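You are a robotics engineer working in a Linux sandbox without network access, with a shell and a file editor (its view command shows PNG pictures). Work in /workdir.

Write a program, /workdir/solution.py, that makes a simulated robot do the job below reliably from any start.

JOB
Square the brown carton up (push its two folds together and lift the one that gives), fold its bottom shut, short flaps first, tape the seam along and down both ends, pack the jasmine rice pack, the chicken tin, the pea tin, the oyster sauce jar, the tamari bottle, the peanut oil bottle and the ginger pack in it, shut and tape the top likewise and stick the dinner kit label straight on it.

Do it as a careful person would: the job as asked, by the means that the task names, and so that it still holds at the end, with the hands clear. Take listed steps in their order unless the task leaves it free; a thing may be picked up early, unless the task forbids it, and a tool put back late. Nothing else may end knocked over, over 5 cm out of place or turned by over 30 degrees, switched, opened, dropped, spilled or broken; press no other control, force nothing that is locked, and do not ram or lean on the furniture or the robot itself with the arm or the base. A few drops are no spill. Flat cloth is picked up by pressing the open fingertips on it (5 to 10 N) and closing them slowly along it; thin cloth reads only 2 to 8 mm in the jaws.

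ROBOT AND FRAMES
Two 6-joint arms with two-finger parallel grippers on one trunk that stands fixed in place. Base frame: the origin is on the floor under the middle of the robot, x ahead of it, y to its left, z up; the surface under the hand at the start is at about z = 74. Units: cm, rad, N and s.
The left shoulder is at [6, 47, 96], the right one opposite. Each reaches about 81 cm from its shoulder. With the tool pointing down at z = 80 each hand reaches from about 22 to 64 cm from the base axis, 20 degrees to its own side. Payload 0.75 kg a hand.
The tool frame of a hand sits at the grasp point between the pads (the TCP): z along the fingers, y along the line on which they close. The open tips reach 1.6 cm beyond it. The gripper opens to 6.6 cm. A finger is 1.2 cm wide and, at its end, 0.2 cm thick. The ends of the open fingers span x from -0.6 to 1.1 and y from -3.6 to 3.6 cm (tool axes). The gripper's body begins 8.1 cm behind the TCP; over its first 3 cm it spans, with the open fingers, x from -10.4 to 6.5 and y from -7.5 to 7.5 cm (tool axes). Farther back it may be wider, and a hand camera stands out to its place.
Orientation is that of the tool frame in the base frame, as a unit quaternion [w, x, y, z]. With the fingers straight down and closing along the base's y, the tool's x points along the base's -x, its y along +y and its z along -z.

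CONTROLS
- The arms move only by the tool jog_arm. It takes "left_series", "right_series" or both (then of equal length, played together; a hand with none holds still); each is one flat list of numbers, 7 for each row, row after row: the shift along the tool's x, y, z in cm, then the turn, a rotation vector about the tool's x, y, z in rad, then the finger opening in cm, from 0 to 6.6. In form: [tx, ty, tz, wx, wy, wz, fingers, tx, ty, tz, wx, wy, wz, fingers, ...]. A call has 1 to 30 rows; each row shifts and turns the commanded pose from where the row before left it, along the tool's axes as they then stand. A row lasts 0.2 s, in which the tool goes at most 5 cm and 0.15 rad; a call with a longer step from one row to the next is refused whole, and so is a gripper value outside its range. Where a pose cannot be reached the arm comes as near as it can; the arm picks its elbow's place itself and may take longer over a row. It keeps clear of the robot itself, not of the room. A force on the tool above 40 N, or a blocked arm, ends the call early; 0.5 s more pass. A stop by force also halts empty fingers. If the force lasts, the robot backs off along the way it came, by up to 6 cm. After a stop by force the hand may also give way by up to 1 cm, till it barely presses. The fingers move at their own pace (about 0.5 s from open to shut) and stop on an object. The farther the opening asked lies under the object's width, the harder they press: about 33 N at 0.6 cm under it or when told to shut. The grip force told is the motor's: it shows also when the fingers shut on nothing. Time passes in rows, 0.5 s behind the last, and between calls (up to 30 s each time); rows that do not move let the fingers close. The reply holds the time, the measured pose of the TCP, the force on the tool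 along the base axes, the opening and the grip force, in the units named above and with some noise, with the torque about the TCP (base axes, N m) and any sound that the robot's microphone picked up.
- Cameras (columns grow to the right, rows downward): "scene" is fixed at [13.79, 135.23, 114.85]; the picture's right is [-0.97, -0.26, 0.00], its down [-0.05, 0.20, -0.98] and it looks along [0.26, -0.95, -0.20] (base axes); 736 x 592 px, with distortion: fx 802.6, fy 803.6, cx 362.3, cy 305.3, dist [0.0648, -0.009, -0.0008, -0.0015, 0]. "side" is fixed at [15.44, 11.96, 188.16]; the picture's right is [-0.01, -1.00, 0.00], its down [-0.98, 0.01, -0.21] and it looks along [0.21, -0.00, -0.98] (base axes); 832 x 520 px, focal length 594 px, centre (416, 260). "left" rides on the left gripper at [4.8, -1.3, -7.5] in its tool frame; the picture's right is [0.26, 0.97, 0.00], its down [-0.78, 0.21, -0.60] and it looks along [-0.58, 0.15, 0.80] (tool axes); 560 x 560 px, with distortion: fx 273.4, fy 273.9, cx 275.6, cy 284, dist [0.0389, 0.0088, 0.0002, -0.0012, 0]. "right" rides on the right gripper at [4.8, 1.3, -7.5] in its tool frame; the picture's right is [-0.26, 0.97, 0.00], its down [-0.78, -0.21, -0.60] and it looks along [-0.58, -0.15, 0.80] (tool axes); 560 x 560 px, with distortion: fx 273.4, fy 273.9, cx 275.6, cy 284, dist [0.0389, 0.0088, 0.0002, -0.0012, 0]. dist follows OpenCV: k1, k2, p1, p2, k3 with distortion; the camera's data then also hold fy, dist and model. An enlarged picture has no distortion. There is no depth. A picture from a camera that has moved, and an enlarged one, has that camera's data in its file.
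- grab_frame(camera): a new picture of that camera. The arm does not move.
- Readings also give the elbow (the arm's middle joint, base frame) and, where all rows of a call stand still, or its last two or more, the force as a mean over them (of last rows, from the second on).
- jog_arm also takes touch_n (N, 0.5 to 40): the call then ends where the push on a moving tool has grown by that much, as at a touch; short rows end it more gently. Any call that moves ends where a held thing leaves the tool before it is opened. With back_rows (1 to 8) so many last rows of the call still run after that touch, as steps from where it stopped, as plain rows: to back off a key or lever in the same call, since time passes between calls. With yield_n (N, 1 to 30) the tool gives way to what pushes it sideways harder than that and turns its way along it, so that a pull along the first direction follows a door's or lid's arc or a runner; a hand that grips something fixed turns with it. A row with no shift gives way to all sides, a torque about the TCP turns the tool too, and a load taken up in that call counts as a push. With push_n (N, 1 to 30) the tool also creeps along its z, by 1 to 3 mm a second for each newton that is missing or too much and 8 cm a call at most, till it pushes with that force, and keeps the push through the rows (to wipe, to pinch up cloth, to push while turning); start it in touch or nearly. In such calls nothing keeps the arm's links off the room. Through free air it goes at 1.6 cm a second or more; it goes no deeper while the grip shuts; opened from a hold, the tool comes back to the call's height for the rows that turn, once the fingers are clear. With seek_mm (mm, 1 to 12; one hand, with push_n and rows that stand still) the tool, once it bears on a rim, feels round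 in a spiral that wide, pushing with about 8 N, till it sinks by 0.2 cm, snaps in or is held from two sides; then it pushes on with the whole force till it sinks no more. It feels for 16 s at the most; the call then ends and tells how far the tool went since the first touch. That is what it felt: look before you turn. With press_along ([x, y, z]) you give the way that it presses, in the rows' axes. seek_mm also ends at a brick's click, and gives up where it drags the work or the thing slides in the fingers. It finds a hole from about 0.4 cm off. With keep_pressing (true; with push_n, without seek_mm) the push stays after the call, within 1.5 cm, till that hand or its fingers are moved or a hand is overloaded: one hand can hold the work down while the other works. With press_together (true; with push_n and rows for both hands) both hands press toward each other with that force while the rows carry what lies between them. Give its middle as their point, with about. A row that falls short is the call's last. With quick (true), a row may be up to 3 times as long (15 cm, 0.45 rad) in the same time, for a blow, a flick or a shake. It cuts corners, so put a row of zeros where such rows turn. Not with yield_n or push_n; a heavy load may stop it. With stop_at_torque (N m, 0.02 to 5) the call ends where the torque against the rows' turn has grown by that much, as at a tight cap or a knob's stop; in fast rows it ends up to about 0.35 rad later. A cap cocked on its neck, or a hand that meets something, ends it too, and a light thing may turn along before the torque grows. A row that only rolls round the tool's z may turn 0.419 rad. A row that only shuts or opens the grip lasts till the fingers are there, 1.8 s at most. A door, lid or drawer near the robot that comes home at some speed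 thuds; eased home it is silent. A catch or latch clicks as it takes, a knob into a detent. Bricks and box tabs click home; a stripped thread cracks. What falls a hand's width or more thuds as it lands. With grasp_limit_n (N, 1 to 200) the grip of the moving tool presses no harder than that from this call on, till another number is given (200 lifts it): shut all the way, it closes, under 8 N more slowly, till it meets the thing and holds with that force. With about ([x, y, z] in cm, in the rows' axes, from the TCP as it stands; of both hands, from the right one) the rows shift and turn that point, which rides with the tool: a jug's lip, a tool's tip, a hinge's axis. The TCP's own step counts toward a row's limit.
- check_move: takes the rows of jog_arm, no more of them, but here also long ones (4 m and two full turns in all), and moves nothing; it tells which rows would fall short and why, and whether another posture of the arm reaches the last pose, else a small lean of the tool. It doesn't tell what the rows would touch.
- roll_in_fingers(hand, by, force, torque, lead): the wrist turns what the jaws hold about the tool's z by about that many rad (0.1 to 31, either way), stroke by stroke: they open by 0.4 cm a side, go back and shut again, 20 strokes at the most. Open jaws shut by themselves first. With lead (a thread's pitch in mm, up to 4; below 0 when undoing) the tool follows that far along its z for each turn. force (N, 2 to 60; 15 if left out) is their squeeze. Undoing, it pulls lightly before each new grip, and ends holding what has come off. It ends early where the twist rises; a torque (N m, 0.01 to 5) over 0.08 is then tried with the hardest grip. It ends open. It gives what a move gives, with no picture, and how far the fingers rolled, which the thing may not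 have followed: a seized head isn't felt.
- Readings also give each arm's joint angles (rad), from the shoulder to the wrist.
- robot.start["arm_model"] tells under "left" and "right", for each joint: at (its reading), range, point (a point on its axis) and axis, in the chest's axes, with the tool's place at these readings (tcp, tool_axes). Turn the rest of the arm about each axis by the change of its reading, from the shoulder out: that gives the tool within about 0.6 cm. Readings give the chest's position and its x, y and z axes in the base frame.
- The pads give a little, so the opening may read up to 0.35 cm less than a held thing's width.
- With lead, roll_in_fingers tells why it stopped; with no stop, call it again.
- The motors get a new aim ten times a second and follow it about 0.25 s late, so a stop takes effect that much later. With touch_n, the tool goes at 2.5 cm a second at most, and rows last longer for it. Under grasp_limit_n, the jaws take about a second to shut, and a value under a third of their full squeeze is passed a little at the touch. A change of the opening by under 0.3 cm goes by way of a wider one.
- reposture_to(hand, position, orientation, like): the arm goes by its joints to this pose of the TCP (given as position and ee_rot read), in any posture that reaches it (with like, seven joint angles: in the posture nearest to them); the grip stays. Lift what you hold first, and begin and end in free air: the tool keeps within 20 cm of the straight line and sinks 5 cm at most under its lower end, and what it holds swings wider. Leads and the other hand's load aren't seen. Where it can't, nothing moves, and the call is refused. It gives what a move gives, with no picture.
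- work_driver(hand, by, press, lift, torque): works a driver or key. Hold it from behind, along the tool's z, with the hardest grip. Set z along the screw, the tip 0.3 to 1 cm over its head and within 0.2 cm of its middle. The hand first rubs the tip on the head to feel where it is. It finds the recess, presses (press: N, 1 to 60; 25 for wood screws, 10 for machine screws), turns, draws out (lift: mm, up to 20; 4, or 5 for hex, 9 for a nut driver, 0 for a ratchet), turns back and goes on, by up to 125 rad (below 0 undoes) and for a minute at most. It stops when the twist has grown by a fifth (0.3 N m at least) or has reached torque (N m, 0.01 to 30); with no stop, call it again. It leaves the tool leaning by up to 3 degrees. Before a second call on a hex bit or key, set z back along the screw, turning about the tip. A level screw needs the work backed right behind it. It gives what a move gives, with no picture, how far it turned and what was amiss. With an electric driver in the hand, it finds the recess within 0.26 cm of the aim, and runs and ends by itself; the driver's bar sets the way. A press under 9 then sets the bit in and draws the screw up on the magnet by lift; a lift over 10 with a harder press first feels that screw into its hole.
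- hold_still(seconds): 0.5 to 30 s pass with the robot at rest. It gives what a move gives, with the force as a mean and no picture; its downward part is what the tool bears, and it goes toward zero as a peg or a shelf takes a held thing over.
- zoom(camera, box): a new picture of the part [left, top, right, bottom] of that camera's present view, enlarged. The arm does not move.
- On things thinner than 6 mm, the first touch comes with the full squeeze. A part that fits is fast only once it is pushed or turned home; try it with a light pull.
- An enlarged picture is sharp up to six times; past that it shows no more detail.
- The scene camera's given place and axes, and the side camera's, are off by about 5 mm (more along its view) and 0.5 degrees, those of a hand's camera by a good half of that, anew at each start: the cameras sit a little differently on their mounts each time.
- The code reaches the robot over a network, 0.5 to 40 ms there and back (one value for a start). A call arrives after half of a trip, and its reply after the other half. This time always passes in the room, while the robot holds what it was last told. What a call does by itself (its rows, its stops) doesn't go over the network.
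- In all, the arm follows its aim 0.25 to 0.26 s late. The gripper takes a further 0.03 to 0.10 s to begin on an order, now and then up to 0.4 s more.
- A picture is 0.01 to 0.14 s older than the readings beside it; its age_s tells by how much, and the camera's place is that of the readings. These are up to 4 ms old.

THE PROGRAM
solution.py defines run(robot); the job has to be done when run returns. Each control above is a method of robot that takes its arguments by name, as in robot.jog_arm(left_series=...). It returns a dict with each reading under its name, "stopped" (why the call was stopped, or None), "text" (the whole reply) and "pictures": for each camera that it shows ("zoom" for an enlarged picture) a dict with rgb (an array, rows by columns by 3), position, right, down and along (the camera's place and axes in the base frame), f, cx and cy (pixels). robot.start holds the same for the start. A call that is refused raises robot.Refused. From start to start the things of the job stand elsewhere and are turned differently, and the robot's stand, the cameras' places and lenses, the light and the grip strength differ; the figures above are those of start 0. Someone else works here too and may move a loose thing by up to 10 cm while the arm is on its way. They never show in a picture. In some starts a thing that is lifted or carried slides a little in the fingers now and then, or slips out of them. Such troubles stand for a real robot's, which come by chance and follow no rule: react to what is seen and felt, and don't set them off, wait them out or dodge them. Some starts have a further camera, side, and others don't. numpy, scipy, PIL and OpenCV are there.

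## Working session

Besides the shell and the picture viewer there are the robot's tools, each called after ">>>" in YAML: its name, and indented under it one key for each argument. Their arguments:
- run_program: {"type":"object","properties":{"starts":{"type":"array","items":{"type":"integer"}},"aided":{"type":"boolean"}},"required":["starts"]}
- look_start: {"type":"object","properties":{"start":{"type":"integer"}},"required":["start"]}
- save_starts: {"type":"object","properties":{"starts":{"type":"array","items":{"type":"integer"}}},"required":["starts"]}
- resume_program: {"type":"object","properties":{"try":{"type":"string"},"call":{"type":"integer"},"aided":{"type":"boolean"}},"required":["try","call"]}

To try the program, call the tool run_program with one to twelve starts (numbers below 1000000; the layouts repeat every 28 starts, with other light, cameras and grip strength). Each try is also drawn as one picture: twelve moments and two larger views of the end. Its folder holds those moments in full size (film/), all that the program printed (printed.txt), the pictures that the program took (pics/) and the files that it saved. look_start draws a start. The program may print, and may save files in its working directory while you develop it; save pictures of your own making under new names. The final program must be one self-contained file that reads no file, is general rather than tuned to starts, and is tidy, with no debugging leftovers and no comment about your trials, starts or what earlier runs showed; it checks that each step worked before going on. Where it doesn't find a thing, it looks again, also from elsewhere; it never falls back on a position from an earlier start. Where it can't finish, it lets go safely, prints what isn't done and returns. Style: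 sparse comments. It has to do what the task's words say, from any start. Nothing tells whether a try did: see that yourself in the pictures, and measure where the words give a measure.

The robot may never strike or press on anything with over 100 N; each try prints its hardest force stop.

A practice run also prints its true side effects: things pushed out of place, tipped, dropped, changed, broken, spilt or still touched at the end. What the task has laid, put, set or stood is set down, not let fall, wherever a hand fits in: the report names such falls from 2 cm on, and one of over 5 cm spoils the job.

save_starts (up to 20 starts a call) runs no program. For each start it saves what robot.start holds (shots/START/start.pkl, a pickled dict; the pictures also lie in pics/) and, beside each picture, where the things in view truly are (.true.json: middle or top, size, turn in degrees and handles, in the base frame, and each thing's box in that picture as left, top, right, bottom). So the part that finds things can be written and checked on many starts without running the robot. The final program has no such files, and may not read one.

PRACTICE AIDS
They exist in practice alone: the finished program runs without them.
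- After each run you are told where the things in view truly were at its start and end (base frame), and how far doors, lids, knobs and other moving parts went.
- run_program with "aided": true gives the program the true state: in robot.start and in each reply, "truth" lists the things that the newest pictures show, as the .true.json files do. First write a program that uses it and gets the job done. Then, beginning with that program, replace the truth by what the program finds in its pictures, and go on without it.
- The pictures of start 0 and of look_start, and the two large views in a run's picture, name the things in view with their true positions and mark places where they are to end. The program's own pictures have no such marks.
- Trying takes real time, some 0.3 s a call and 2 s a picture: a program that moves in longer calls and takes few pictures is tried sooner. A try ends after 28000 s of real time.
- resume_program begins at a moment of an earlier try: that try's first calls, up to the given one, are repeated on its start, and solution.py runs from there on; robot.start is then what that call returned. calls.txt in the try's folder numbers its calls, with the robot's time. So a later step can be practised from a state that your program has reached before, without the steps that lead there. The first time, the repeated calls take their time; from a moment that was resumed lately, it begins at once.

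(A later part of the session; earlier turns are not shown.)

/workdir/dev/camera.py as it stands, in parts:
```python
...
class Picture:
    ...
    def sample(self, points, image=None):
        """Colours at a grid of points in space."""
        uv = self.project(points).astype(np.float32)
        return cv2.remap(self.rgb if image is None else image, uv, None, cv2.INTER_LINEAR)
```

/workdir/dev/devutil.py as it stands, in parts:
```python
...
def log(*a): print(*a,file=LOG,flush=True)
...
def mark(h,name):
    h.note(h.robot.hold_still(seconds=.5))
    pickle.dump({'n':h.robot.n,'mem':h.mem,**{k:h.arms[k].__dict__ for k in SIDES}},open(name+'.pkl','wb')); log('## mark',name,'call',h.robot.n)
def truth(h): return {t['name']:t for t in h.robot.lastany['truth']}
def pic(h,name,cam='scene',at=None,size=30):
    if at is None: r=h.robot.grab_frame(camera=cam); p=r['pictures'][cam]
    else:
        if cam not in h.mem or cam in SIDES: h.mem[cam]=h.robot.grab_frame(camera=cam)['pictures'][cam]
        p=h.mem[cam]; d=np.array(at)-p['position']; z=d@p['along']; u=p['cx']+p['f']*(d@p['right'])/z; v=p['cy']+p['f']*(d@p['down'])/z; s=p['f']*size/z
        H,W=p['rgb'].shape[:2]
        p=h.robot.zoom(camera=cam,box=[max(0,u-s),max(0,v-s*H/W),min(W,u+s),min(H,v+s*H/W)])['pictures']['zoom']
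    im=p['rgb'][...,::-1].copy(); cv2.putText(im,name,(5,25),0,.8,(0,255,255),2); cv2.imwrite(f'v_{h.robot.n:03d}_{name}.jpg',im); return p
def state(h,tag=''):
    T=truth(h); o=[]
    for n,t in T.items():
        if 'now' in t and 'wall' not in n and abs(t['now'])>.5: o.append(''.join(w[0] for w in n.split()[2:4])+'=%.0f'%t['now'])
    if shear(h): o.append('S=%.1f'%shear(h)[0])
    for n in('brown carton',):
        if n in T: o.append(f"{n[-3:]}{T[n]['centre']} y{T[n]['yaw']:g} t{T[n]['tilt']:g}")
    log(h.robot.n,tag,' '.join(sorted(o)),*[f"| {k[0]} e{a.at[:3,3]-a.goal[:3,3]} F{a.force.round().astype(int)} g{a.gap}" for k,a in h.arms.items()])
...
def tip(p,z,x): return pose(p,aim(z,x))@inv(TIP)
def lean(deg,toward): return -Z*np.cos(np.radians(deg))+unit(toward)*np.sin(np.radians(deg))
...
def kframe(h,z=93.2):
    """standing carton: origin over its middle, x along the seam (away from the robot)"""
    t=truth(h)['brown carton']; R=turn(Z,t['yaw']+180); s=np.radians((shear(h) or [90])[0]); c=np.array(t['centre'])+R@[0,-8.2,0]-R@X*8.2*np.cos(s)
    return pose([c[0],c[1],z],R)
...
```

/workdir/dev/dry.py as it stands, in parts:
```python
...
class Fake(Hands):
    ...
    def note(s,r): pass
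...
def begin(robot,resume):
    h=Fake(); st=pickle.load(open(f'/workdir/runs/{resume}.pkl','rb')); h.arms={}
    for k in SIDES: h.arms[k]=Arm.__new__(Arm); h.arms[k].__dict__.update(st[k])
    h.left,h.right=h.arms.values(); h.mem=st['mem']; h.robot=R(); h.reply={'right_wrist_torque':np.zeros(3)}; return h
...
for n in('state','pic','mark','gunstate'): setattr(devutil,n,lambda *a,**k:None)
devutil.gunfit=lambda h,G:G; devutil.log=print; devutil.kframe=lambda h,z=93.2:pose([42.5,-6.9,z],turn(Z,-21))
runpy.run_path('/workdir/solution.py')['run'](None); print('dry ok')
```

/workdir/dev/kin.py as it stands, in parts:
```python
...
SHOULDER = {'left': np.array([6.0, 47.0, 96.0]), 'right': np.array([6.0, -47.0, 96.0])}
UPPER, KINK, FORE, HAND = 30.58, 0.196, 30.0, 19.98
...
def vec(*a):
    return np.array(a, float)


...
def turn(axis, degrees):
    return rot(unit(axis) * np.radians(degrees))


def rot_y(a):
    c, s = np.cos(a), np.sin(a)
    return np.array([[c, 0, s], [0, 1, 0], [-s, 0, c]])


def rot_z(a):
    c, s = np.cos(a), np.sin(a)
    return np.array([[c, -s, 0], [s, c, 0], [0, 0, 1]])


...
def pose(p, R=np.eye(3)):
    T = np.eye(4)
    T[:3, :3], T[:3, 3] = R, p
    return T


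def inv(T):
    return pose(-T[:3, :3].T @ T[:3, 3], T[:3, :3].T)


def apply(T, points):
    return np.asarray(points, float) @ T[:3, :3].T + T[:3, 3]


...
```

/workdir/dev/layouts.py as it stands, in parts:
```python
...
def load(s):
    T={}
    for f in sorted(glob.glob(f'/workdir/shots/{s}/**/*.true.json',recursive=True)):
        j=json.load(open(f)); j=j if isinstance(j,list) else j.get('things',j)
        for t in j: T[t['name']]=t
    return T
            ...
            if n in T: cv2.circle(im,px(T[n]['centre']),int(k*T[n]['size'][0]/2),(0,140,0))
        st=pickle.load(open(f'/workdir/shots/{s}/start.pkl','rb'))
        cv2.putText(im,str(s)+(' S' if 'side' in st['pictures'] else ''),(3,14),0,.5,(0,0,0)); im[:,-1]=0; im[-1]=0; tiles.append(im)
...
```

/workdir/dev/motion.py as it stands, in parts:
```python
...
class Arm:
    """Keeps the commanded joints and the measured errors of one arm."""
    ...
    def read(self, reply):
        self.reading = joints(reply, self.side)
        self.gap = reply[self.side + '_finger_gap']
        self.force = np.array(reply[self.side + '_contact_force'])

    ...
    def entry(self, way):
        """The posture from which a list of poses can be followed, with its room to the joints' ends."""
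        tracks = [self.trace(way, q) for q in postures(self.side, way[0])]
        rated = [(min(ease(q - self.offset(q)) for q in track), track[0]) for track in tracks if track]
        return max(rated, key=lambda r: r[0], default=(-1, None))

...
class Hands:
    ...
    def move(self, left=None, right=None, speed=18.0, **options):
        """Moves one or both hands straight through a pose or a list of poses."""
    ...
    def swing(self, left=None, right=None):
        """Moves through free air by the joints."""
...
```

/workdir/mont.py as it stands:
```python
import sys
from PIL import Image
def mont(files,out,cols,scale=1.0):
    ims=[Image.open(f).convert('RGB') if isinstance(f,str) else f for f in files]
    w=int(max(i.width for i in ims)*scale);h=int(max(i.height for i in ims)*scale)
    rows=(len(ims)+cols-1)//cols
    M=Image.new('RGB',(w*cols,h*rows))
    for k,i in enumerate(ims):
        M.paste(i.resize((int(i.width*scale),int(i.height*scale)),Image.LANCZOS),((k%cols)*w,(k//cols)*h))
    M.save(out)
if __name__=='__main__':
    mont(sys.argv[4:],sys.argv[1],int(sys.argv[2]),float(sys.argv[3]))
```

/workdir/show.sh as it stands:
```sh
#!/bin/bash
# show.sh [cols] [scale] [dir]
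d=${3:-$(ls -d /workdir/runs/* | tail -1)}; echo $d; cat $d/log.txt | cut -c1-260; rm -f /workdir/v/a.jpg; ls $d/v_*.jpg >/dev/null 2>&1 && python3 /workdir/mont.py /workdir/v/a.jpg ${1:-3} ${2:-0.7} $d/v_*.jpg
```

View /workdir/v/a.png

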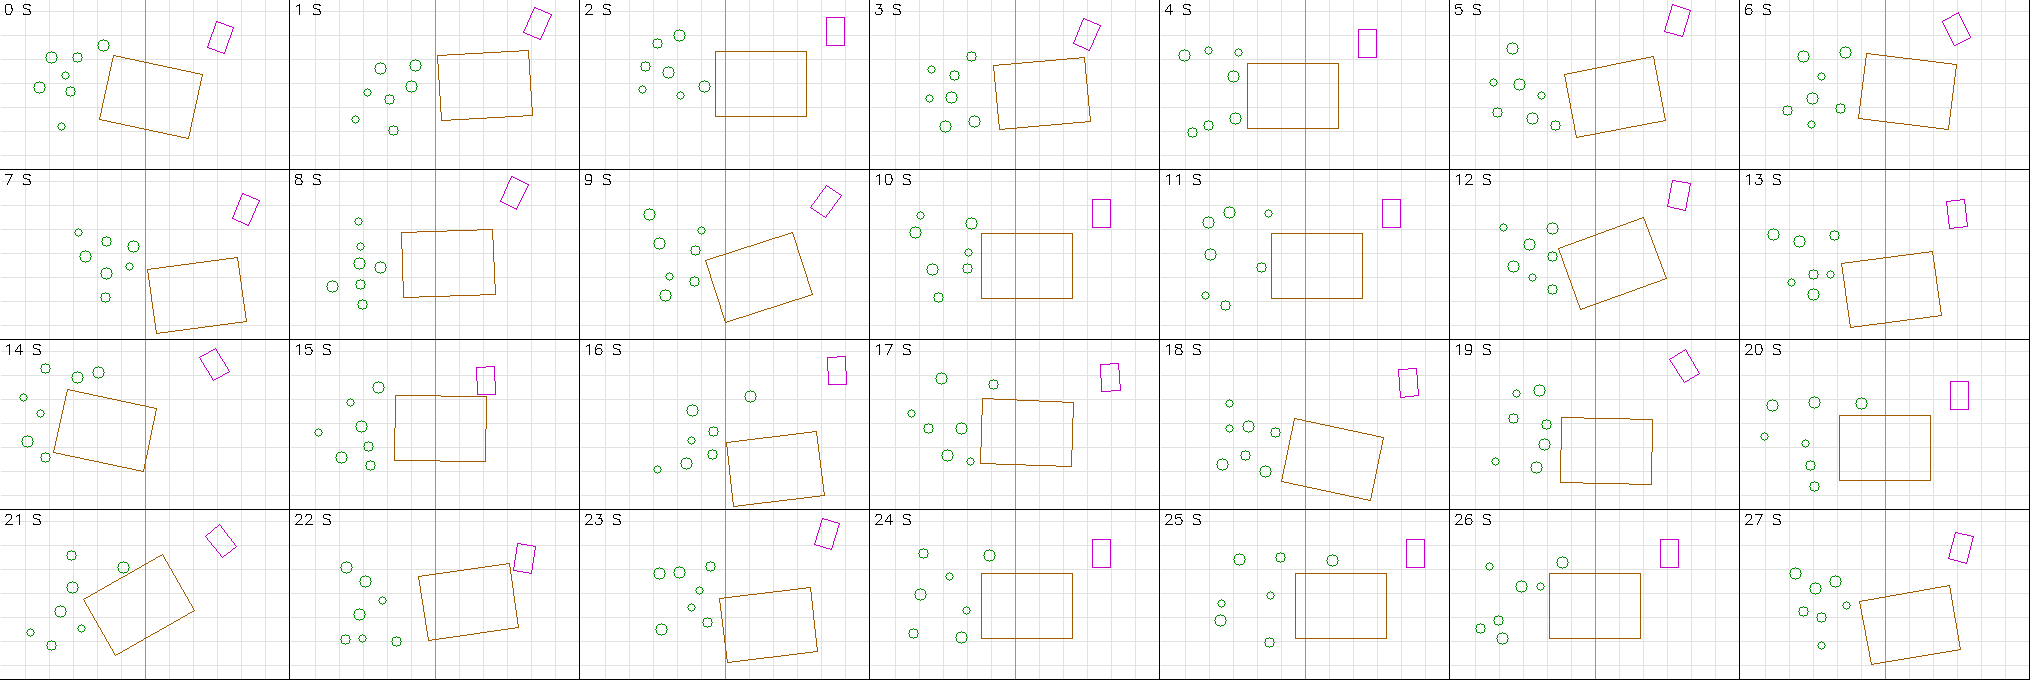

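```bash
mkdir -p /tmp/dry; cd /tmp/dry; cat > /workdir/dev/p2.py <<'E'
import sys; sys.path.insert(0,'/workdir/dev')
from devutil import *
st=pickle.load(open('/workdir/runs/044_start26/taped.pkl','rb')); A={}
for k in SIDES: A[k]=Arm.__new__(Arm); A[k].__dict__.update(st[k]); A[k].errors=np.zeros(18)
G0=pose([-4.5,-1.7,0.3],aim(-Z,X))
print('GT',inv(st['mem']['GT']), pose([0,0,0],turn(Y,-36))@inv(G0))
def reach(k,way): return max(np.linalg.norm(T[:3,3]-T[:3,2]*HAND-SHOULDER[k]) for T in way)
def hold(s,cam,t,d): return tip([0,s*(8.35+d+.55*abs(np.sin(np.radians(t)))),3],[0,-s*np.cos(np.radians(t)),-np.sin(np.radians(t))],cam*Z)
for (x,y,yaw,z) in((42.5,-7,-21,93.2),(40,-8,-25,93.2),(40,-10,-25,93.2),(40,0,-20,85.6),(40,0,-30,85.6),(40,0,-40,85.6),(38,0,-30,85.6),(38,-2,-30,85.6),(40,-3,-30,85.6),(36,0,-30,85.6),(38,3,-30,85.6)):
    K=pose([x,y,z],turn(Z,yaw)); o=[]
    for b in(20,36,50):
        GT=inv(pose([0,0,0],turn(Y,-b))@inv(G0))
        def P(x,z,a): return K@pose([x,0,z],np.column_stack([-Z,X,-Y])@turn(Z,a))@pose([-14.1,5,0])@GT
        w=[P(*a) for a in((14,-4,-5),(9.3,-4,-7),(9.3,-1,-5),(11,.8,0),(10.7,1.7,0),(0,.6,0),(-10.8,.6,5),(-13.5,1,10),(-14.5,0,65),(-11.6,-6,68))]
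        o.append('b%d m%.2f r%.1f'%(b,A['right'].entry(w)[0],reach('right',w)))
    B=pose([x,y,z-5.8],turn(Z,yaw))
    print(x,y,yaw,z,o,'wrist end',w[-1][:3,3]-20*w[-1][:3,2],'flip reach %.1f %.1f'%(reach('left',[pose([0,0,11])@B@hold(1,1,35,0),B@hold(1,1,42,0)]),reach('right',[pose([0,0,11])@B@hold(-1,1,35,0)])), 'far slot %.1f'%np.linalg.norm(apply(K,[7.5,-4,0])[:2]-[6,47]))
E
python3 /workdir/dev/p2.py
```

```text
GT [[ 0.8 -0.   0.6  4.3]
 [-0.  -1.   0.  -1.5]
 [ 0.6 -0.  -0.8  2.9]
 [ 0.   0.   0.   1. ]] [[ 0.8  0.   0.6  3.5]
 [ 0.  -1.   0.  -1.7]
 [ 0.6  0.  -0.8  2.9]
 [ 0.   0.   0.   1. ]]
42.5 -7 -21 93.2 ['b20 m-1.00 r53.4', 'b36 m0.60 r57.1', 'b50 m-1.00 r60.8'] wrist end [ -1.3  -4.3 103. ] flip reach 57.3 35.7 far slot 73.6
40 -8 -25 93.2 ['b20 m-1.00 r49.2', 'b36 m0.79 r53.1', 'b50 m0.64 r57.0'] wrist end [ -3.5  -2.3 103. ] flip reach 57.5 32.5 far slot 73.1
40 -10 -25 93.2 ['b20 m-1.00 r48.7', 'b36 m0.82 r52.5', 'b50 m0.70 r56.3'] wrist end [ -3.5  -4.3 103. ] flip reach 58.7 31.6 far slot 74.8
40 0 -20 85.6 ['b20 m0.57 r52.1', 'b36 m0.52 r55.4', 'b50 m0.40 r59.1'] wrist end [-3.8  1.9 95.4] flip reach 49.4 34.8 far slot 66.5
40 0 -30 85.6 ['b20 m-1.00 r49.2', 'b36 m0.32 r54.1', 'b50 m0.17 r58.9'] wrist end [-2.8  9.5 95.4] flip reach 53.9 33.3 far slot 66.5
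40 0 -40 85.6 ['b20 m-1.00 r56.0', 'b36 m-1.00 r61.2', 'b50 m-1.00 r66.0'] wrist end [-0.5 16.8 95.4] flip reach 58.5 33.2 far slot 66.3
38 0 -30 85.6 ['b20 m0.41 r49.5', 'b36 m0.31 r54.5', 'b50 m0.15 r59.3'] wrist end [-4.8  9.5 95.4] flip reach 52.2 32.1 far slot 65.4
38 -2 -30 85.6 ['b20 m0.46 r47.5', 'b36 m0.37 r52.6', 'b50 m0.24 r57.4'] wrist end [-4.8  7.5 95.4] flip reach 53.2 30.6 far slot 67.0
40 -3 -30 85.6 ['b20 m0.49 r46.2', 'b36 m0.41 r51.2', 'b50 m0.29 r56.0'] wrist end [-2.8  6.5 95.4] flip reach 55.4 31.2 far slot 69.0
36 0 -30 85.6 ['b20 m0.40 r49.9', 'b36 m0.30 r55.0', 'b50 m0.13 r59.7'] wrist end [-6.8  9.5 95.4] flip reach 50.5 31.0 far slot 64.3
38 3 -30 85.6 ['b20 m-1.00 r52.4', 'b36 m0.20 r57.4', 'b50 m-1.00 r62.2'] wrist end [-4.8 12.5 95.4] flip reach 50.9 34.4 far slot 62.9
```

```bash
cd /workdir; cat >> dev/devutil.py <<'E'
def tframe(h,z=85.4):
    """upright carton, from its inside"""
    t=truth(h)['brown carton inside']; return pose([*(t.get('centre') or t['top'])[:2],z],turn(Z,(t['yaw']+90)%180-90))
def fp(n,a,r,off,side=0):
    """point by a flap in the carton frame: n = outward unit, a = inward angle, off = on its outer face"""
    n=np.asarray(n,float); b=np.radians(a); hinge=n*[11.2,8.2,0]-Z*.4*abs(n[0]); return hinge+r*(Z*np.cos(b)-n*np.sin(b))+off*(n*np.cos(b)+Z*np.sin(b))+side*np.abs(np.cross(Z,n))
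E
sed -i 's/devutil.gunfit=lambda/devutil.tframe=lambda h,z=85.4:pose([39,-1,z],turn(Z,-25)); devutil.gunfit=lambda/' dev/dry.py
cat > solution.py <<'E'
import sys; sys.path.insert(0,'/workdir/dev')
from devutil import *
def run(robot):
    h=begin(robot,'044_start26/taped'); B=kframe(h,87.6)
    M=pose([41,-1,97],turn(Z,-5)); E=pose([39,-1,79.8],turn(Z,-25))
    def hold(s,cam,t,d): return tip([0,s*(8.35+d+.55*abs(np.sin(np.radians(t)))),-3],[0,-s*np.cos(np.radians(t)),-np.sin(np.radians(t))],cam*Z)
    def way(s,cam,r):
        F=pose([0,0,0],turn(Y,180)); q=-1.
        return [pose([0,0,6])@B@hold(s,cam,42,4),B@hold(s,cam,42,2),B@hold(s,cam,42,q),pose([0,0,9])@B@hold(s,cam,35,q)]+[M@pose([0,0,0],turn(Y,r*a))@hold(s,cam,0,q) for a in range(0,181,20)]+[pose([0,0,11])@E@F@hold(s,cam,-35,q),E@F@hold(s,cam,-42,q),E@F@hold(s,cam,-42,2.5),pose([0,0,10])@E@F@hold(s,cam,-42,5)]
    best=[]
    for r in(1,-1):
        o=[max([(*h.arms[k].entry(way(s,c,r)),c) for c in(1,-1)],key=lambda e:e[0]) for k,s in zip(SIDES,(1,-1))]; log(r,o); best.append((min(o[0][0],o[1][0]),r,o))
    _,r,o=max(best,key=lambda e:e[0]); W=[way(s,e[2],r) for s,e in zip((1,-1),o)]
    h.left.grip=h.right.grip=6.6; h.move(right=pose([0,0,10])@h.right.goal); h.swing(o[0][1],o[1][1])
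    def go(a,b,**k): h.move(W[0][a:b],W[1][a:b],**k)
    go(1,2); go(2,3,speed=4); go(3,4,speed=8); go(4,15); go(15,16,speed=6); go(16,17,speed=5); go(17,18); state(h); mark(h,'flipped')
    K=tframe(h); log(K); h.left.grip=h.right.grip=0
    def L(s,a,off=-.6): return K@tip(fp(s*Y,a,6,off),lean(20+.05*a,-s*Y+.6*X),-s*Y)
    h.swing(*[pose([0,0,4])@L(s,0,-2) for s in(1,-1)]); h.move(*[[L(s,0,-2)]+[L(s,-a) for a in range(0,121,15)] for s in(1,-1)],speed=8); state(h); pic(h,'a','side',[40,0,85],30)
    h.note(h.robot.hold_still(seconds=8)); h.move(*[[L(s,-a,-1.5) for a in(90,60,30,0)] for s in(1,-1)],speed=8); state(h)
    def S(s,a,off=-.6): return K@tip(fp(-s*X,a,6,off),lean(20,-s*Y+.3*X),-s*Y)
    h.move(*[[S(s,0,-2)]+[S(s,-a) for a in range(0,121,15)] for s in(1,-1)],speed=8); state(h); pic(h,'b','side',[40,0,85],30)
    h.note(h.robot.hold_still(seconds=8)); h.move(*[[S(s,-a,-1.5) for a in(90,60,30)] for s in(1,-1)],speed=8); state(h)
    h.left.grip=h.right.grip=6.6; h.swing(pose([30,20,103],aim(-Z,-X)),pose([35,-30,103],aim(-Z,-X))); state(h); mark(h,'spread')
    for n,p in(('rice',[31.3,38.6,78.4]),('chicken',[53.1,30.5,77]),('oyster',[35.6,47.8,77.3]),('tamari',[61.1,44,78.5]),('oil',[52.9,22.9,78]),('ginger',[38.9,40.2,77])): pic(h,n,'scene',p,7)
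E
python3 dev/dry.py
```

```text
1 [(np.float64(0.32459381510460406), array([-0.5,  0.8,  1.1, -0.9,  1.3,  1.7]), -1), (np.float64(0.3874230337082816), array([ 0.5,  0.1,  2.3,  1.3,  0.5, -1.9]), -1)]
-1 [(np.float64(0.32459381510460406), array([-0.5,  0.8,  1.1,  2.3, -1.3, -1.5]), -1), (np.float64(0.41971139638506916), array([0.5, 0.1, 2.3, 1.4, 0.5, 1.3]), 1)]
[[ 0.9  0.4  0.  39. ]
 [-0.4  0.9  0.  -1. ]
 [ 0.   0.   1.  85.4]
 [ 0.   0.   0.   1. ]]
hands near 0.6 line [22]
jump right 3.11 [0.7 0.8 1.1 0.1 0.9 2.6]
dry ok
```

```bash
cd /workdir; sed -i 's/lean(20+.05\*a,-s\*Y+.6\*X),-s\*Y)/lean(20+.05*a,-s*Y+.6*X),s*Y-.6*X)/; s/lean(20,-s\*Y+.3\*X),-s\*Y)/lean(20,-s*Y+.3*X),s*Y)/' solution.py; python3 dev/dry.py | tail -3
```

```text
hands near 0.0 line [20]
hands near -0.7 line [22]
dry ok
```

```bash
cd /workdir; sed -i 's/,s\*Y-.6\*X)/,-X)/; s/lean(20,-s\*Y+.3\*X),s\*Y)/lean(20,-s*Y+.3*X),-X)/' solution.py; python3 dev/dry.py | tail -3
```

```text
 [ 0.   0.   0.   1. ]]
hands near 1.0 line [22]
dry ok
```

>>> resume_program:
  try: "044_start26"
  call: 177
  aided: true

```text
start 26: the program crashed; ended at 377 s after 11 calls; force stops 0; side effects: none; picture: runs/046_start26/film.png
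truly, at the start (base frame, cm): brown carton middle [44.7, 8.0, 74.2], turned -90.0 degrees; jasmine rice pack middle [31.3, 38.6, 78.4], turned 162.0 degrees; brown carton inside top [39.7, 8.0, 82.3], turned -90.0 degrees; chicken tin middle [53.1, 30.5, 77.0], turned 168.0 degrees; pea tin middle [63.1, 13.4, 77.7], turned 106.0 degrees; oyster sauce jar middle [35.6, 47.8, 77.3], turned -118.0 degrees; tamari bottle middle [61.1, 44.0, 78.5], turned 158.0 degrees; peanut oil bottle middle [52.9, 22.9, 78.0], turned 94.0 degrees; ginger pack middle [38.9, 40.2, 77.0], turned 29.0 degrees; dinner kit label middle [66.7, -31.0, 81.5], turned -90.0 degrees; brown carton back bottom flap middle [35.1, -8.0, 75.1], turned to 0.0 degrees (shut 90.0, open 0.0); brown carton front bottom flap middle [35.1, 8.0, 74.2], turned to 0.0 degrees (shut 90.0, open 0.0); brown carton left bottom flap middle [35.5, 11.0, 74.8], turned to 0.0 degrees (shut 90.0, open 0.0); brown carton back wall middle [44.7, -8.0, 75.1], turned to 178.0 degrees (shut 90.0, open 0.0); brown carton left wall middle [44.7, 11.0, 74.8], turned to 2.0 degrees (shut 90.0, open 0.0); brown carton back top flap middle [54.3, -8.0, 75.1], turned to 0.0 degrees (shut 90.0, open 0.0)
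truly, at the end (base frame, cm): brown carton middle [42.4, 6.8, 79.7], turned -25.0 degrees; jasmine rice pack middle [31.3, 38.6, 78.4], turned 162.0 degrees; chicken tin middle [53.1, 30.5, 77.0], turned 168.0 degrees; pea tin middle [63.1, 13.4, 77.7], turned 106.0 degrees; oyster sauce jar middle [35.6, 47.8, 77.3], turned -118.0 degrees; tamari bottle middle [61.1, 44.0, 78.5], turned 158.0 degrees; peanut oil bottle middle [52.9, 22.9, 78.0], turned 94.0 degrees; ginger pack middle [38.9, 40.2, 77.0], turned 29.0 degrees; dinner kit label middle [66.7, -31.0, 81.5], turned -90.0 degrees; brown carton front top flap middle [42.4, 6.7, 89.4], turned to 1.3 degrees (shut 90.0, open 0.0); brown carton back top flap middle [36.0, -8.3, 89.4], turned to -1.3 degrees (shut 90.0, open 0.0); brown carton back wall middle [36.0, -8.2, 79.7], turned to 92.4 degrees (shut 90.0, open 0.0); brown carton left top flap middle [29.0, 4.1, 89.0], turned to -1.1 degrees (shut 90.0, open 0.0); brown carton right top flap middle [49.3, -5.5, 89.0], turned to 0.3 degrees (shut 90.0, open 0.0); brown carton front bottom flap middle [40.7, 3.1, 74.2], turned to 90.2 degrees (shut 90.0, open 0.0); brown carton back bottom flap middle [37.8, -4.6, 74.2], turned to 90.0 degrees (shut 90.0, open 0.0)
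truly, parts that move: brown carton back bottom flap turns from 90 (shut) to 0 (open) degrees: 0 at the start, 0 to 90.1 on the way, 90 at the end; brown carton front bottom flap turns from 90 (shut) to 0 (open) degrees: 0 at the start, 0 to 90.3 on the way, 90.2 at the end; brown carton left bottom flap turns from 90 (shut) to 0 (open) degrees: 0 at the start, 0 to 90 on the way, 90 at the end; brown carton back wall turns from 90 (shut) to 0 (open) degrees: 178 at the start, 92.4 to 178 on the way, 92.4 at the end; brown carton left wall turns from 90 (shut) to 0 (open) degrees: 2 at the start, 2 to 87.6 on the way, 87.6 at the end; brown carton back top flap turns from 90 (shut) to 0 (open) degrees: 0 at the start, -1.3 to 0.1 on the way, -1.3 at the end; brown carton right bottom flap turns from 90 (shut) to 0 (open) degrees: 94.5 at the start, 91.2 to 94.5 on the way, 91.2 at the end; brown carton front top flap turns from 90 (shut) to 0 (open) degrees: 0.7 at the start, 0.7 to 1.3 on the way, 1.3 at the end
Traceback (most recent call last):
  File "solution.py", line 17, in run
    K=tframe(h); log(K); h.left.grip=h.right.grip=0
  File "/workdir/dev/devutil.py", line 81, in tframe
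    t=truth(h)['brown carton inside']; return pose([*(t.get('centre') or t['top'])[:2],z],turn(Z,(t['yaw']+90)%180-90))
      ~~~~~~~~^^^^^^^^^^^^^^^^^^^^^^^
KeyError: 'brown carton inside'
```

```bash
cd /workdir; ./show.sh 4 0.6
```

```text
/workdir/runs/046_start26
1 [(np.float64(0.32483007983104883), array([-0.5,  0.8,  1.1, -0.9,  1.3,  1.7]), -1), (np.float64(0.3874230337082816), array([ 0.5,  0.1,  2.3,  1.3,  0.5, -1.8]), -1)]
-1 [(np.float64(0.32483007983104883), array([-0.5,  0.8,  1.1,  2.3, -1.3, -1.5]), -1), (np.float64(0.41971139638506916), array([0.5, 0.1, 2.3, 1.4, 0.5, 1.3]), 1)]
187  S=87.6 bb=90 bt=-1 fb=90 ft=1 lt=-1 ton[42.4, 6.8, 79.7] y-25 t90 | l e[-0.4  0.3 -0.5] F[-2  0 -4] g6.6 | r e[-0.1 -0.2 -0.6] F[ 0  1 -3] g6.58
## mark flipped call 188
```

View /workdir/v/a.jpg

```text
The path /workdir/v/a.jpg does not exist. Please provide a valid path.
```

```bash
cd /workdir; python3 - <<'E'
s=open('dev/devutil.py').read()
s=s.replace("""t=truth(h)['brown carton inside']; return pose([*(t.get('centre') or t['top'])[:2],z],turn(Z,(t['yaw']+90)%180-90))""","""t=truth(h)['brown carton']; R=turn(Z,t['yaw']); c=np.array(t['centre'])+R@[.3,-8.2,0]; return pose([c[0],c[1],z],R)""")
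open('dev/devutil.py','w').write(s)
L=open('solution.py').read().split('\n'); i=[k for k,l in enumerate(L) if 'K=tframe' in l][0]
open('solution.py','w').write('\n'.join(L[:3]+["    h=begin(robot,'046_start26/flipped')"]+L[i:]))
E
```

```text
(no output)
```

>>> resume_program:
  try: "046_start26"
  call: 188
  aided: true

```text
start 26: the program ran to its end; ended at 412 s after 17 calls; force stops 0; side effects: none; picture: runs/047_start26/film.png
truly, at the start (base frame, cm): brown carton middle [44.7, 8.0, 74.2], turned -90.0 degrees; jasmine rice pack middle [31.3, 38.6, 78.4], turned 162.0 degrees; brown carton inside top [39.7, 8.0, 82.3], turned -90.0 degrees; chicken tin middle [53.1, 30.5, 77.0], turned 168.0 degrees; pea tin middle [63.1, 13.4, 77.7], turned 106.0 degrees; oyster sauce jar middle [35.6, 47.8, 77.3], turned -118.0 degrees; tamari bottle middle [61.1, 44.0, 78.5], turned 158.0 degrees; peanut oil bottle middle [52.9, 22.9, 78.0], turned 94.0 degrees; ginger pack middle [38.9, 40.2, 77.0], turned 29.0 degrees; dinner kit label middle [66.7, -31.0, 81.5], turned -90.0 degrees; brown carton back bottom flap middle [35.1, -8.0, 75.1], turned to 0.0 degrees (shut 90.0, open 0.0); brown carton front bottom flap middle [35.1, 8.0, 74.2], turned to 0.0 degrees (shut 90.0, open 0.0); brown carton left bottom flap middle [35.5, 11.0, 74.8], turned to 0.0 degrees (shut 90.0, open 0.0); brown carton back wall middle [44.7, -8.0, 75.1], turned to 178.0 degrees (shut 90.0, open 0.0); brown carton left wall middle [44.7, 11.0, 74.8], turned to 2.0 degrees (shut 90.0, open 0.0); brown carton back top flap middle [54.3, -8.0, 75.1], turned to 0.0 degrees (shut 90.0, open 0.0)
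truly, at the end (base frame, cm): brown carton middle [41.9, 7.1, 79.7], turned -24.0 degrees; jasmine rice pack middle [31.3, 38.6, 78.4], turned 162.0 degrees; chicken tin middle [53.1, 30.5, 77.0], turned 168.0 degrees; pea tin middle [63.1, 13.4, 77.7], turned 106.0 degrees; oyster sauce jar middle [35.6, 47.8, 77.3], turned -118.0 degrees; tamari bottle middle [61.1, 44.0, 78.5], turned 158.0 degrees; peanut oil bottle middle [52.9, 22.9, 78.0], turned 94.0 degrees; ginger pack middle [38.9, 40.2, 77.0], turned 29.0 degrees; dinner kit label middle [66.7, -31.0, 81.5], turned -90.0 degrees; brown carton left top flap middle [25.0, 5.5, 86.1], turned to -72.9 degrees (shut 90.0, open 0.0); brown carton front top flap middle [43.5, 10.5, 86.8], turned to -68.3 degrees (shut 90.0, open 0.0); brown carton back top flap middle [34.2, -11.5, 86.8], turned to -68.7 degrees (shut 90.0, open 0.0); brown carton left wall middle [28.6, 4.1, 79.7], turned to 87.6 degrees (shut 90.0, open 0.0); red tape gun middle [47.4, -34.3, 76.9], turned 5.0 degrees; brown carton back wall middle [35.7, -8.1, 79.7], turned to 92.4 degrees (shut 90.0, open 0.0); brown carton left bottom flap middle [32.4, 2.6, 74.6], turned to 89.9 degrees (shut 90.0, open 0.0)
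truly, parts that move: brown carton back bottom flap turns from 90 (shut) to 0 (open) degrees: 0 at the start, 0 to 90.1 on the way, 90 at the end; brown carton front bottom flap turns from 90 (shut) to 0 (open) degrees: 0 at the start, 0 to 90.3 on the way, 90.2 at the end; brown carton left bottom flap turns from 90 (shut) to 0 (open) degrees: 0 at the start, 0 to 90 on the way, 89.9 at the end; brown carton back wall turns from 90 (shut) to 0 (open) degrees: 178 at the start, 92.4 to 178 on the way, 92.4 at the end; brown carton left wall turns from 90 (shut) to 0 (open) degrees: 2 at the start, 2 to 87.6 on the way, 87.6 at the end; brown carton back top flap turns from 90 (shut) to 0 (open) degrees: 0 at the start, -115.8 to 0.1 on the way, -68.7 at the end; brown carton right bottom flap turns from 90 (shut) to 0 (open) degrees: 94.5 at the start, 90.8 to 94.5 on the way, 90.8 at the end; brown carton front top flap turns from 90 (shut) to 0 (open) degrees: 0.7 at the start, -115.6 to 1.3 on the way, -68.3 at the end
```

```bash
cd /workdir; ./show.sh 4 0.6
```

```text
/workdir/runs/047_start26
[[ 0.9  0.4  0.  39.2]
 [-0.4  0.9  0.  -0.8]
 [ 0.   0.   1.  85.4]
 [ 0.   0.   0.   1. ]]
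190  S=87.6 bb=90 bt=-114 fb=90 ft=-113 lt=-1 ton[42.3, 6.6, 79.7] y-25 t90 | l e[-0.  -0.4  0.4] F[ 2 -2  8] g0.0 | r e[-0.1  0.2  0.1] F[-6 -6  5] g0.0
193  S=87.6 bt=-69 ft=-68 lt=-1 ton[42.4, 6.8, 79.7] y-25 t90 | l e[ 0.1 -0.  -0.1] F[-8  8 -1] g0.0 | r e[-0.1 -0.2  0.1] F[ -6 -10  -2] g0.0
194  S=87.6 lb=90 lt=-120 rb=91 rt=-105 ton[41.8, 7.3, 79.7] y-23 t90 | l e[-0.  -0.1 -0. ] F[2 0 7] g0.0 | r e[0.1 0.2 0.7] F[3 4 7] g0.0
197  S=87.6 bt=-69 ft=-68 lt=-73 rt=-65 ton[41.9, 7.1, 79.7] y-24 t90 | l e[ 0.1  0.  -0.2] F[-5  7 -2] g0.0 | r e[-0.2 -0.1 -0.8] F[14 11  0] g0.0
198  S=87.6 bt=-69 ft=-68 lt=-73 ton[41.9, 7.1, 79.7] y-24 t90 | l e[ 0.1 -0.  -0.2] F[ 0  0 -6] g6.54 | r e[-0.   0.2 -0.3] F[8 5 2] g6.57
## mark spread call 199
```

View /workdir/v/a.jpg

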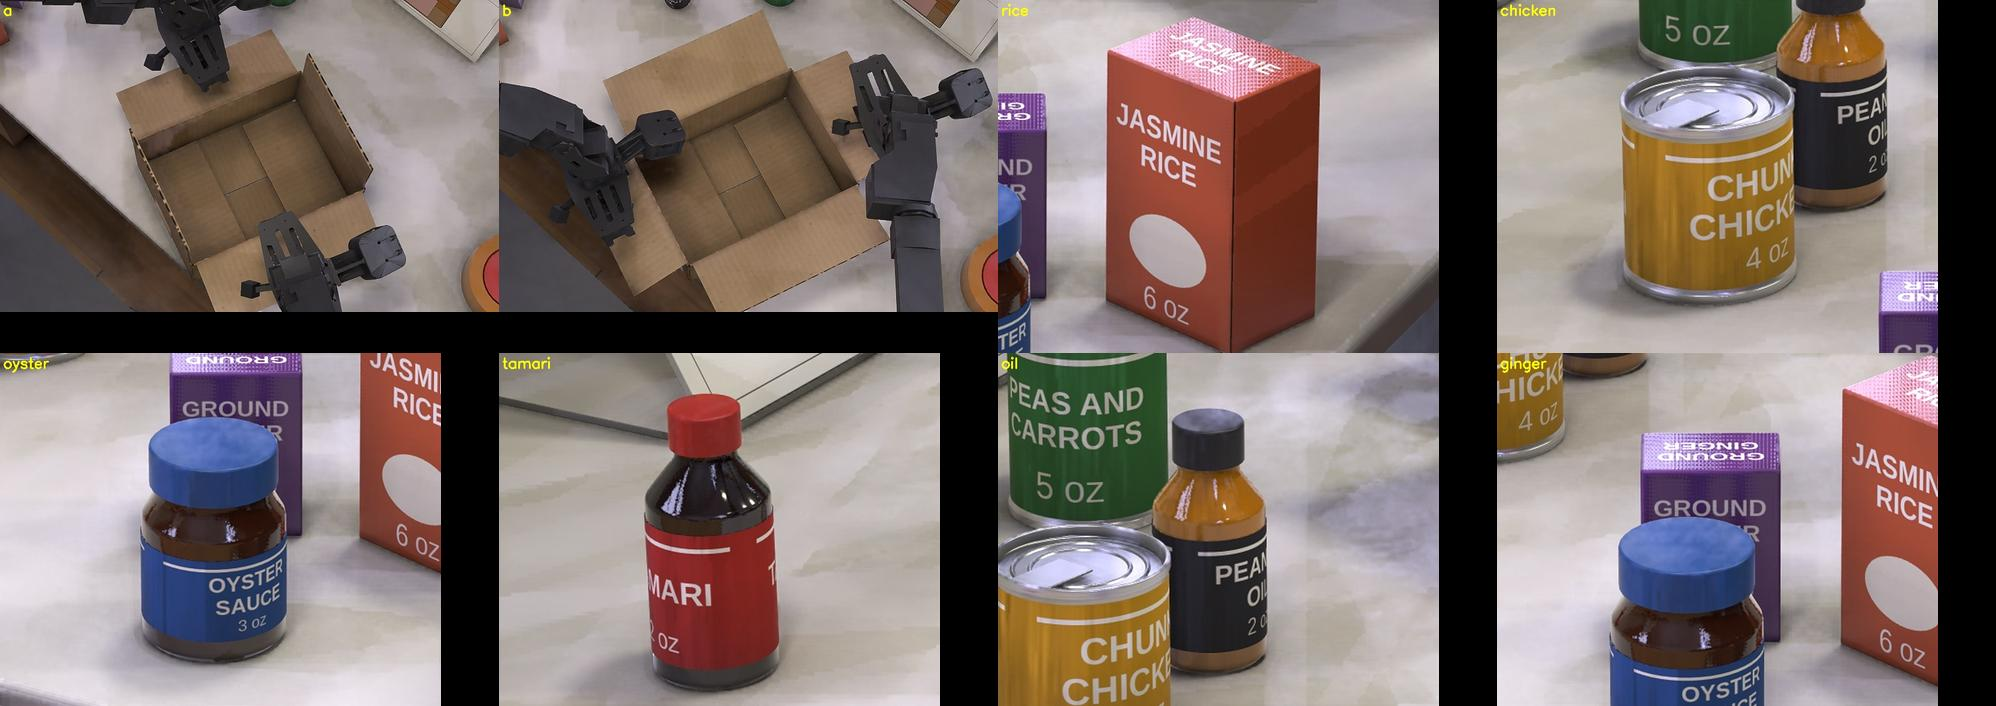

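```bash
cd /workdir; cat > dev/p3.py <<'E'
import sys; sys.path.insert(0,'/workdir/dev')
from kin import *
from scipy.optimize import minimize
np.set_printoptions(precision=1,suppress=True,linewidth=200)
# name, half x, half y (closing), round, height, grip width, shoulder height
IT=[('rice',2.8,2,0,8.8,4,8.8),('chicken',2.7,2.7,1,6,5.4,6),('pea',2.7,2.7,1,7.4,5.4,7.4),('oyster',2.3,2.3,1,6.6,3.9,5),('tamari',2,2,1,9,2.2,6.5),('oil',1.8,1.8,1,8,2.2,5.7),('ginger',2.2,1.5,0,6,3,6)]
K=pose([39,-1,74.65],turn(Z,-25)); S=apply(inv(K),SHOULDER['left'])
def hand(g):
    P=[]
    for z in(1.6,.6,-.4,-1.4,-2.4,-3.4,-4.4,-5.6):
        th=min(2.5,.25+(1.6-z)*.42); b=-.4-(1.6-z)*.333; f=.9+(1.6-z)*.264
        P+=[(x,s*(g/2+t),z) for s in(1,-1) for x in(b,.2,f) for t in(0,th)]
    P+=[(x,y,-7.7) for x in(-3.6,3) for y in(-7.5,-4,0,4,7.5)]+[(7,y,-7.8) for y in(-3.5,1)]+[(-10.9,y,-10.6) for y in(-2.5,2.5)]
    return np.array(P)
HP=[hand(i[5]+.5) for i in IT]
def sd2(P,it,v):
    d=P[:,:2]-v[:2]
    if it[3]: return np.hypot(*d.T)-it[1]
    c,s=np.cos(v[2]),np.sin(v[2]); q=np.abs(d@[[c,-s],[s,c]])-it[1:3]; return np.hypot(*np.maximum(q,0).T)+np.minimum(q.max(1),0)
def comb(a,b): return np.hypot(np.maximum(a,0),np.maximum(b,0))+np.minimum(np.maximum(a,b),0)
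A=np.linspace(0,6.283,17)[:-1]
def outline(it,v):
    if it[3]: return v[:2]+it[1]*np.c_[np.cos(A),np.sin(A)]
    c,s=np.cos(v[2]),np.sin(v[2]); return v[:2]+np.array([(a*it[1],b*it[2]) for a in(-1,-.5,0,.5,1) for b in(-1,-.5,0,.5,1) if max(abs(a),abs(b))==1])@[[c,s],[-s,c]]
def cons(w,order,detail=False):
    V=w[:-1].reshape(7,4); m=w[-1]; o=[]; r=[]
    for n,i in enumerate(order):
        it,v=IT[i],V[i]; R=rot_z(v[2])@rot_y(np.pi-v[3]); p=vec(v[0],v[1],it[4]-.2)-.7*(R[:,2]+Z)-.25*R[:,0]; P=HP[i]@R.T+p; O=outline(it,v)
        r.append(58.8-np.linalg.norm(p+9*Z-HAND*R[:,2]-S))
        for ax,L,H in((0,10.85,10.5),(1,7.85,10.9)):
            for s in(1,-1):
                o.append(L-(s*O[:,ax]).max()); d=s*P[:,ax]-L; o.append(np.maximum(-d,(P[:,2]-H)*.9-d*.44).min()+.25)
        for j in order[:n]:
            o.append(sd2(O,IT[j],V[j]).min() if not it[3] else sd2(v[None],IT[j],V[j])[0]-it[1]); d=sd2(P,IT[j],V[j])
            o.append(min(comb(d,P[:,2]-IT[j][6]).min(),comb(d+(IT[j][2]-IT[j][5]/2),P[:,2]-IT[j][4]).min())+.1)
    if detail: return np.array(o),np.array(r)
    return np.r_[np.array(o)-m,r]
if __name__=='__main__':
    import time; rng=np.random.default_rng(int(sys.argv[2])); t0=time.time(); best=[]
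    while time.time()-t0<240:
        order=list(range(7)) if sys.argv[1]=='listed' else None
        base=[[(-7,4),(-7,-4),(0,5),(0,0),(0,-5),(7,4),(7,-4)],[(-8,4),(-2.7,4),(2.7,4),(8,4),(-7,-4),(0,-4),(7,-4)],[(-8,5),(-8,-5),(8,5),(8,-5),(-4,0),(2,3.5),(3,-3)]][rng.integers(3)]
        xy=np.array(base)[rng.permutation(7)]*rng.choice([-1,1],2)+rng.normal(0,.5,(7,2))
        if order is None: order=list(np.argsort(np.array([i[4] for i in IT])-rng.uniform(0,.4)*xy[:,0]+rng.normal(0,.5,7)))
        w=np.r_[np.c_[xy,rng.normal(-.3,.4,7),np.full(7,.3)].ravel(),0]
        r=minimize(lambda w:-w[-1],w,jac=lambda w:-np.eye(29)[-1],constraints={'type':'ineq','fun':cons,'args':(order,)},bounds=[b for i in IT for b in((-9,9),(-6,6),(-2.2,1.4),(0,.6))]+[(-3,3)],method='SLSQP',options={'maxiter':30})
        c,re=cons(r.x,order,True); best.append((min(c.min(),c.min()+re.min()),order,r.x))
    best.sort(key=lambda b:-b[0]); print(len(best),[round(b[0],2) for b in best[:8]])
    for b in best[:3]:
        print(round(b[0],2),*[(IT[i][0],(b[2][4*i:4*i+4]*[1,1,57.3,57.3]).round(1).tolist()) for i in b[1]])
E
export OMP_NUM_THREADS=1; python3 dev/p3.py listed 0 > /tmp/l.txt & python3 dev/p3.py free 1 > /tmp/f.txt; wait; cat /tmp/l.txt /tmp/f.txt
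```

```text
247 [np.float64(1.05), np.float64(1.0), np.float64(0.91), np.float64(0.89), np.float64(0.86), np.float64(0.86), np.float64(0.86), np.float64(0.84)]
1.05 ('rice', [-5.8, -4.0, -89.6, 0.3]) ('chicken', [5.9, -4.1, -52.5, 34.1]) ('pea', [-2.7, 4.1, -82.1, 1.4]) ('oyster', [2.4, 0.9, -23.3, 10.0]) ('tamari', [-0.8, -3.4, -15.8, 16.6]) ('oil', [-8.0, 2.5, -0.0, 2.9]) ('ginger', [7.1, 3.8, 34.3, 32.6])
1.0 ('rice', [-7.0, -2.1, -0.3, 7.9]) ('chicken', [6.3, 3.1, 37.2, 34.4]) ('pea', [7.0, -3.4, -41.4, 34.4]) ('oyster', [1.6, -0.6, 2.3, 17.2]) ('tamari', [-7.3, 3.8, 5.2, 14.7]) ('oil', [-0.9, -5.0, -106.4, 34.4]) ('ginger', [-1.3, 4.6, -89.3, 0.0])
0.91 ('rice', [-2.7, 3.6, -69.3, 1.4]) ('chicken', [6.7, -2.9, -38.1, 27.0]) ('pea', [-7.2, -0.1, 5.9, 4.8]) ('oyster', [-0.4, -3.8, -95.3, 17.4]) ('tamari', [7.9, 4.7, 31.4, 34.4]) ('oil', [-5.2, -5.1, -92.1, 6.0]) ('ginger', [3.1, 2.7, 10.8, 9.3])
244 [np.float64(1.15), np.float64(1.12), np.float64(1.11), np.float64(1.09), np.float64(1.07), np.float64(1.07), np.float64(1.07), np.float64(1.06)]
1.15 ('ginger', [3.5, -1.5, -42.6, 17.2]) ('chicken', [-7.0, 1.5, -0.0, 1.9]) ('pea', [7.0, 2.6, 31.4, 34.4]) ('oil', [7.7, -4.5, -43.1, 34.4]) ('oyster', [-5.2, -4.4, -103.0, 25.0]) ('tamari', [0.2, -4.7, -42.5, 33.9]) ('rice', [-0.2, 3.5, 25.7, 33.7])
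1.12 ('chicken', [6.7, -3.2, -41.3, 33.5]) ('ginger', [-1.7, 4.1, 51.5, 24.1]) ('rice', [6.3, 3.6, 29.3, 34.4]) ('pea', [-2.4, -4.0, -66.6, 27.9]) ('tamari', [1.3, 0.4, 6.3, 20.7]) ('oyster', [-7.4, 2.2, 2.1, 1.4]) ('oil', [-7.9, -3.0, -6.0, 0.0])
1.11 ('ginger', [-3.1, 3.0, -108.6, 1.4]) ('chicken', [1.8, 0.8, -52.3, 7.2]) ('oyster', [7.4, 3.3, 31.0, 34.4]) ('pea', [6.2, -4.0, -51.5, 34.4]) ('oil', [-0.8, -4.6, -84.9, 33.8]) ('rice', [-6.5, -2.1, -5.5, 8.8]) ('tamari', [-7.7, 3.7, -0.9, 8.1])
```

```bash
cd /workdir; sed -i 's/(-2.2,1.4),(0,.6))\]/(-2.2,1.4),(.38,.53) if i[3] else (0,.1))]/; s/time.time()-t0<240/time.time()-t0<280/' dev/p3.py; export OMP_NUM_THREADS=1; python3 dev/p3.py listed 2 > /tmp/l.txt & python3 dev/p3.py listed 3 > /tmp/f.txt; wait; cat /tmp/l.txt /tmp/f.txt
```

```text
352 [np.float64(0.76), np.float64(0.74), np.float64(0.7), np.float64(0.69), np.float64(0.65), np.float64(0.65), np.float64(0.65), np.float64(0.64)]
0.76 ('rice', [-6.5, 4.3, -90.5, 0.3]) ('chicken', [-5.1, -4.4, -106.1, 27.2]) ('pea', [2.5, -4.4, -59.1, 30.1]) ('oyster', [3.7, 2.7, 3.4, 21.8]) ('tamari', [8.0, -4.5, -30.0, 30.4]) ('oil', [7.9, 0.1, -38.2, 25.0]) ('ginger', [-1.4, 0.9, -62.4, 2.4])
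0.74 ('rice', [-6.2, 3.8, -72.6, 0.0]) ('chicken', [6.1, 3.0, 34.7, 30.4]) ('pea', [7.4, -3.0, -35.3, 30.2]) ('oyster', [-1.4, -2.4, -78.0, 23.0]) ('tamari', [-6.3, -3.6, 0.8, 21.8]) ('oil', [2.5, -5.3, -56.8, 29.6]) ('ginger', [0.5, 3.1, -0.1, 0.4])
0.7 ('rice', [-4.7, 3.0, -7.6, 0.0]) ('chicken', [7.1, 2.5, 24.5, 30.1]) ('pea', [7.0, -3.6, -42.0, 30.3]) ('oyster', [-2.3, -2.3, -68.9, 21.8]) ('tamari', [1.9, -5.1, -87.6, 30.4]) ('oil', [1.4, 3.0, -1.8, 22.4]) ('ginger', [-7.5, -3.1, -0.0, 4.8])
346 [np.float64(0.84), np.float64(0.84), np.float64(0.78), np.float64(0.77), np.float64(0.76), np.float64(0.67), np.float64(0.65), np.float64(0.63)]
0.84 ('rice', [-7.2, 2.0, -0.0, 4.9]) ('chicken', [5.9, -4.3, -55.4, 30.4]) ('pea', [-5.3, -4.3, -99.5, 22.5]) ('oyster', [3.9, 1.7, -5.4, 21.8]) ('tamari', [0.2, -3.6, -33.4, 21.8]) ('oil', [8.2, 4.2, 25.2, 30.4]) ('ginger', [-1.4, 2.9, -0.2, 3.2])
0.84 ('rice', [-2.7, -2.9, -92.3, 5.7]) ('chicken', [6.5, 2.4, 27.1, 27.4]) ('pea', [0.2, 3.3, 45.3, 25.3]) ('oyster', [7.2, -4.0, -43.4, 30.4]) ('tamari', [2.1, -4.2, -17.8, 21.8]) ('oil', [-5.1, 3.6, 32.9, 21.8]) ('ginger', [-7.8, -2.3, -2.4, 0.3])
0.78 ('rice', [-5.5, 4.3, -90.0, 5.6]) ('chicken', [-2.0, -1.7, -66.5, 21.8]) ('pea', [7.4, -3.0, -35.2, 30.2]) ('oyster', [4.4, 3.6, 34.5, 30.0]) ('tamari', [-0.7, 3.6, 11.5, 21.8]) ('oil', [2.2, -4.9, -45.2, 30.4]) ('ginger', [-7.7, -3.1, -0.1, 3.8])
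```

```bash
cd /workdir; python3 - <<'E'
import pickle,cv2,numpy as np,sys
sys.path.insert(0,'dev')
from camera import *
t=[]
for s in range(28):
    st=pickle.load(open(f'shots/{s}/start.pkl','rb')); p=Picture(st['pictures']['side'])
    xs,ys=np.arange(100,14,-.3),np.arange(75,-75,-.3); G=np.stack([*np.meshgrid(xs,ys,indexing='ij'),np.full((len(xs),len(ys)),74.)],-1)
    im=p.sample(G)[...,::-1].copy(); cv2.putText(im,str(s),(3,22),0,.8,(0,255,255),2); t.append(im)
cv2.imwrite('v/a.jpg',np.vstack([np.hstack(t[i:i+4]) for i in range(0,28,4)]))
E
```

```text
(no output)
```

View /workdir/v/a.jpg

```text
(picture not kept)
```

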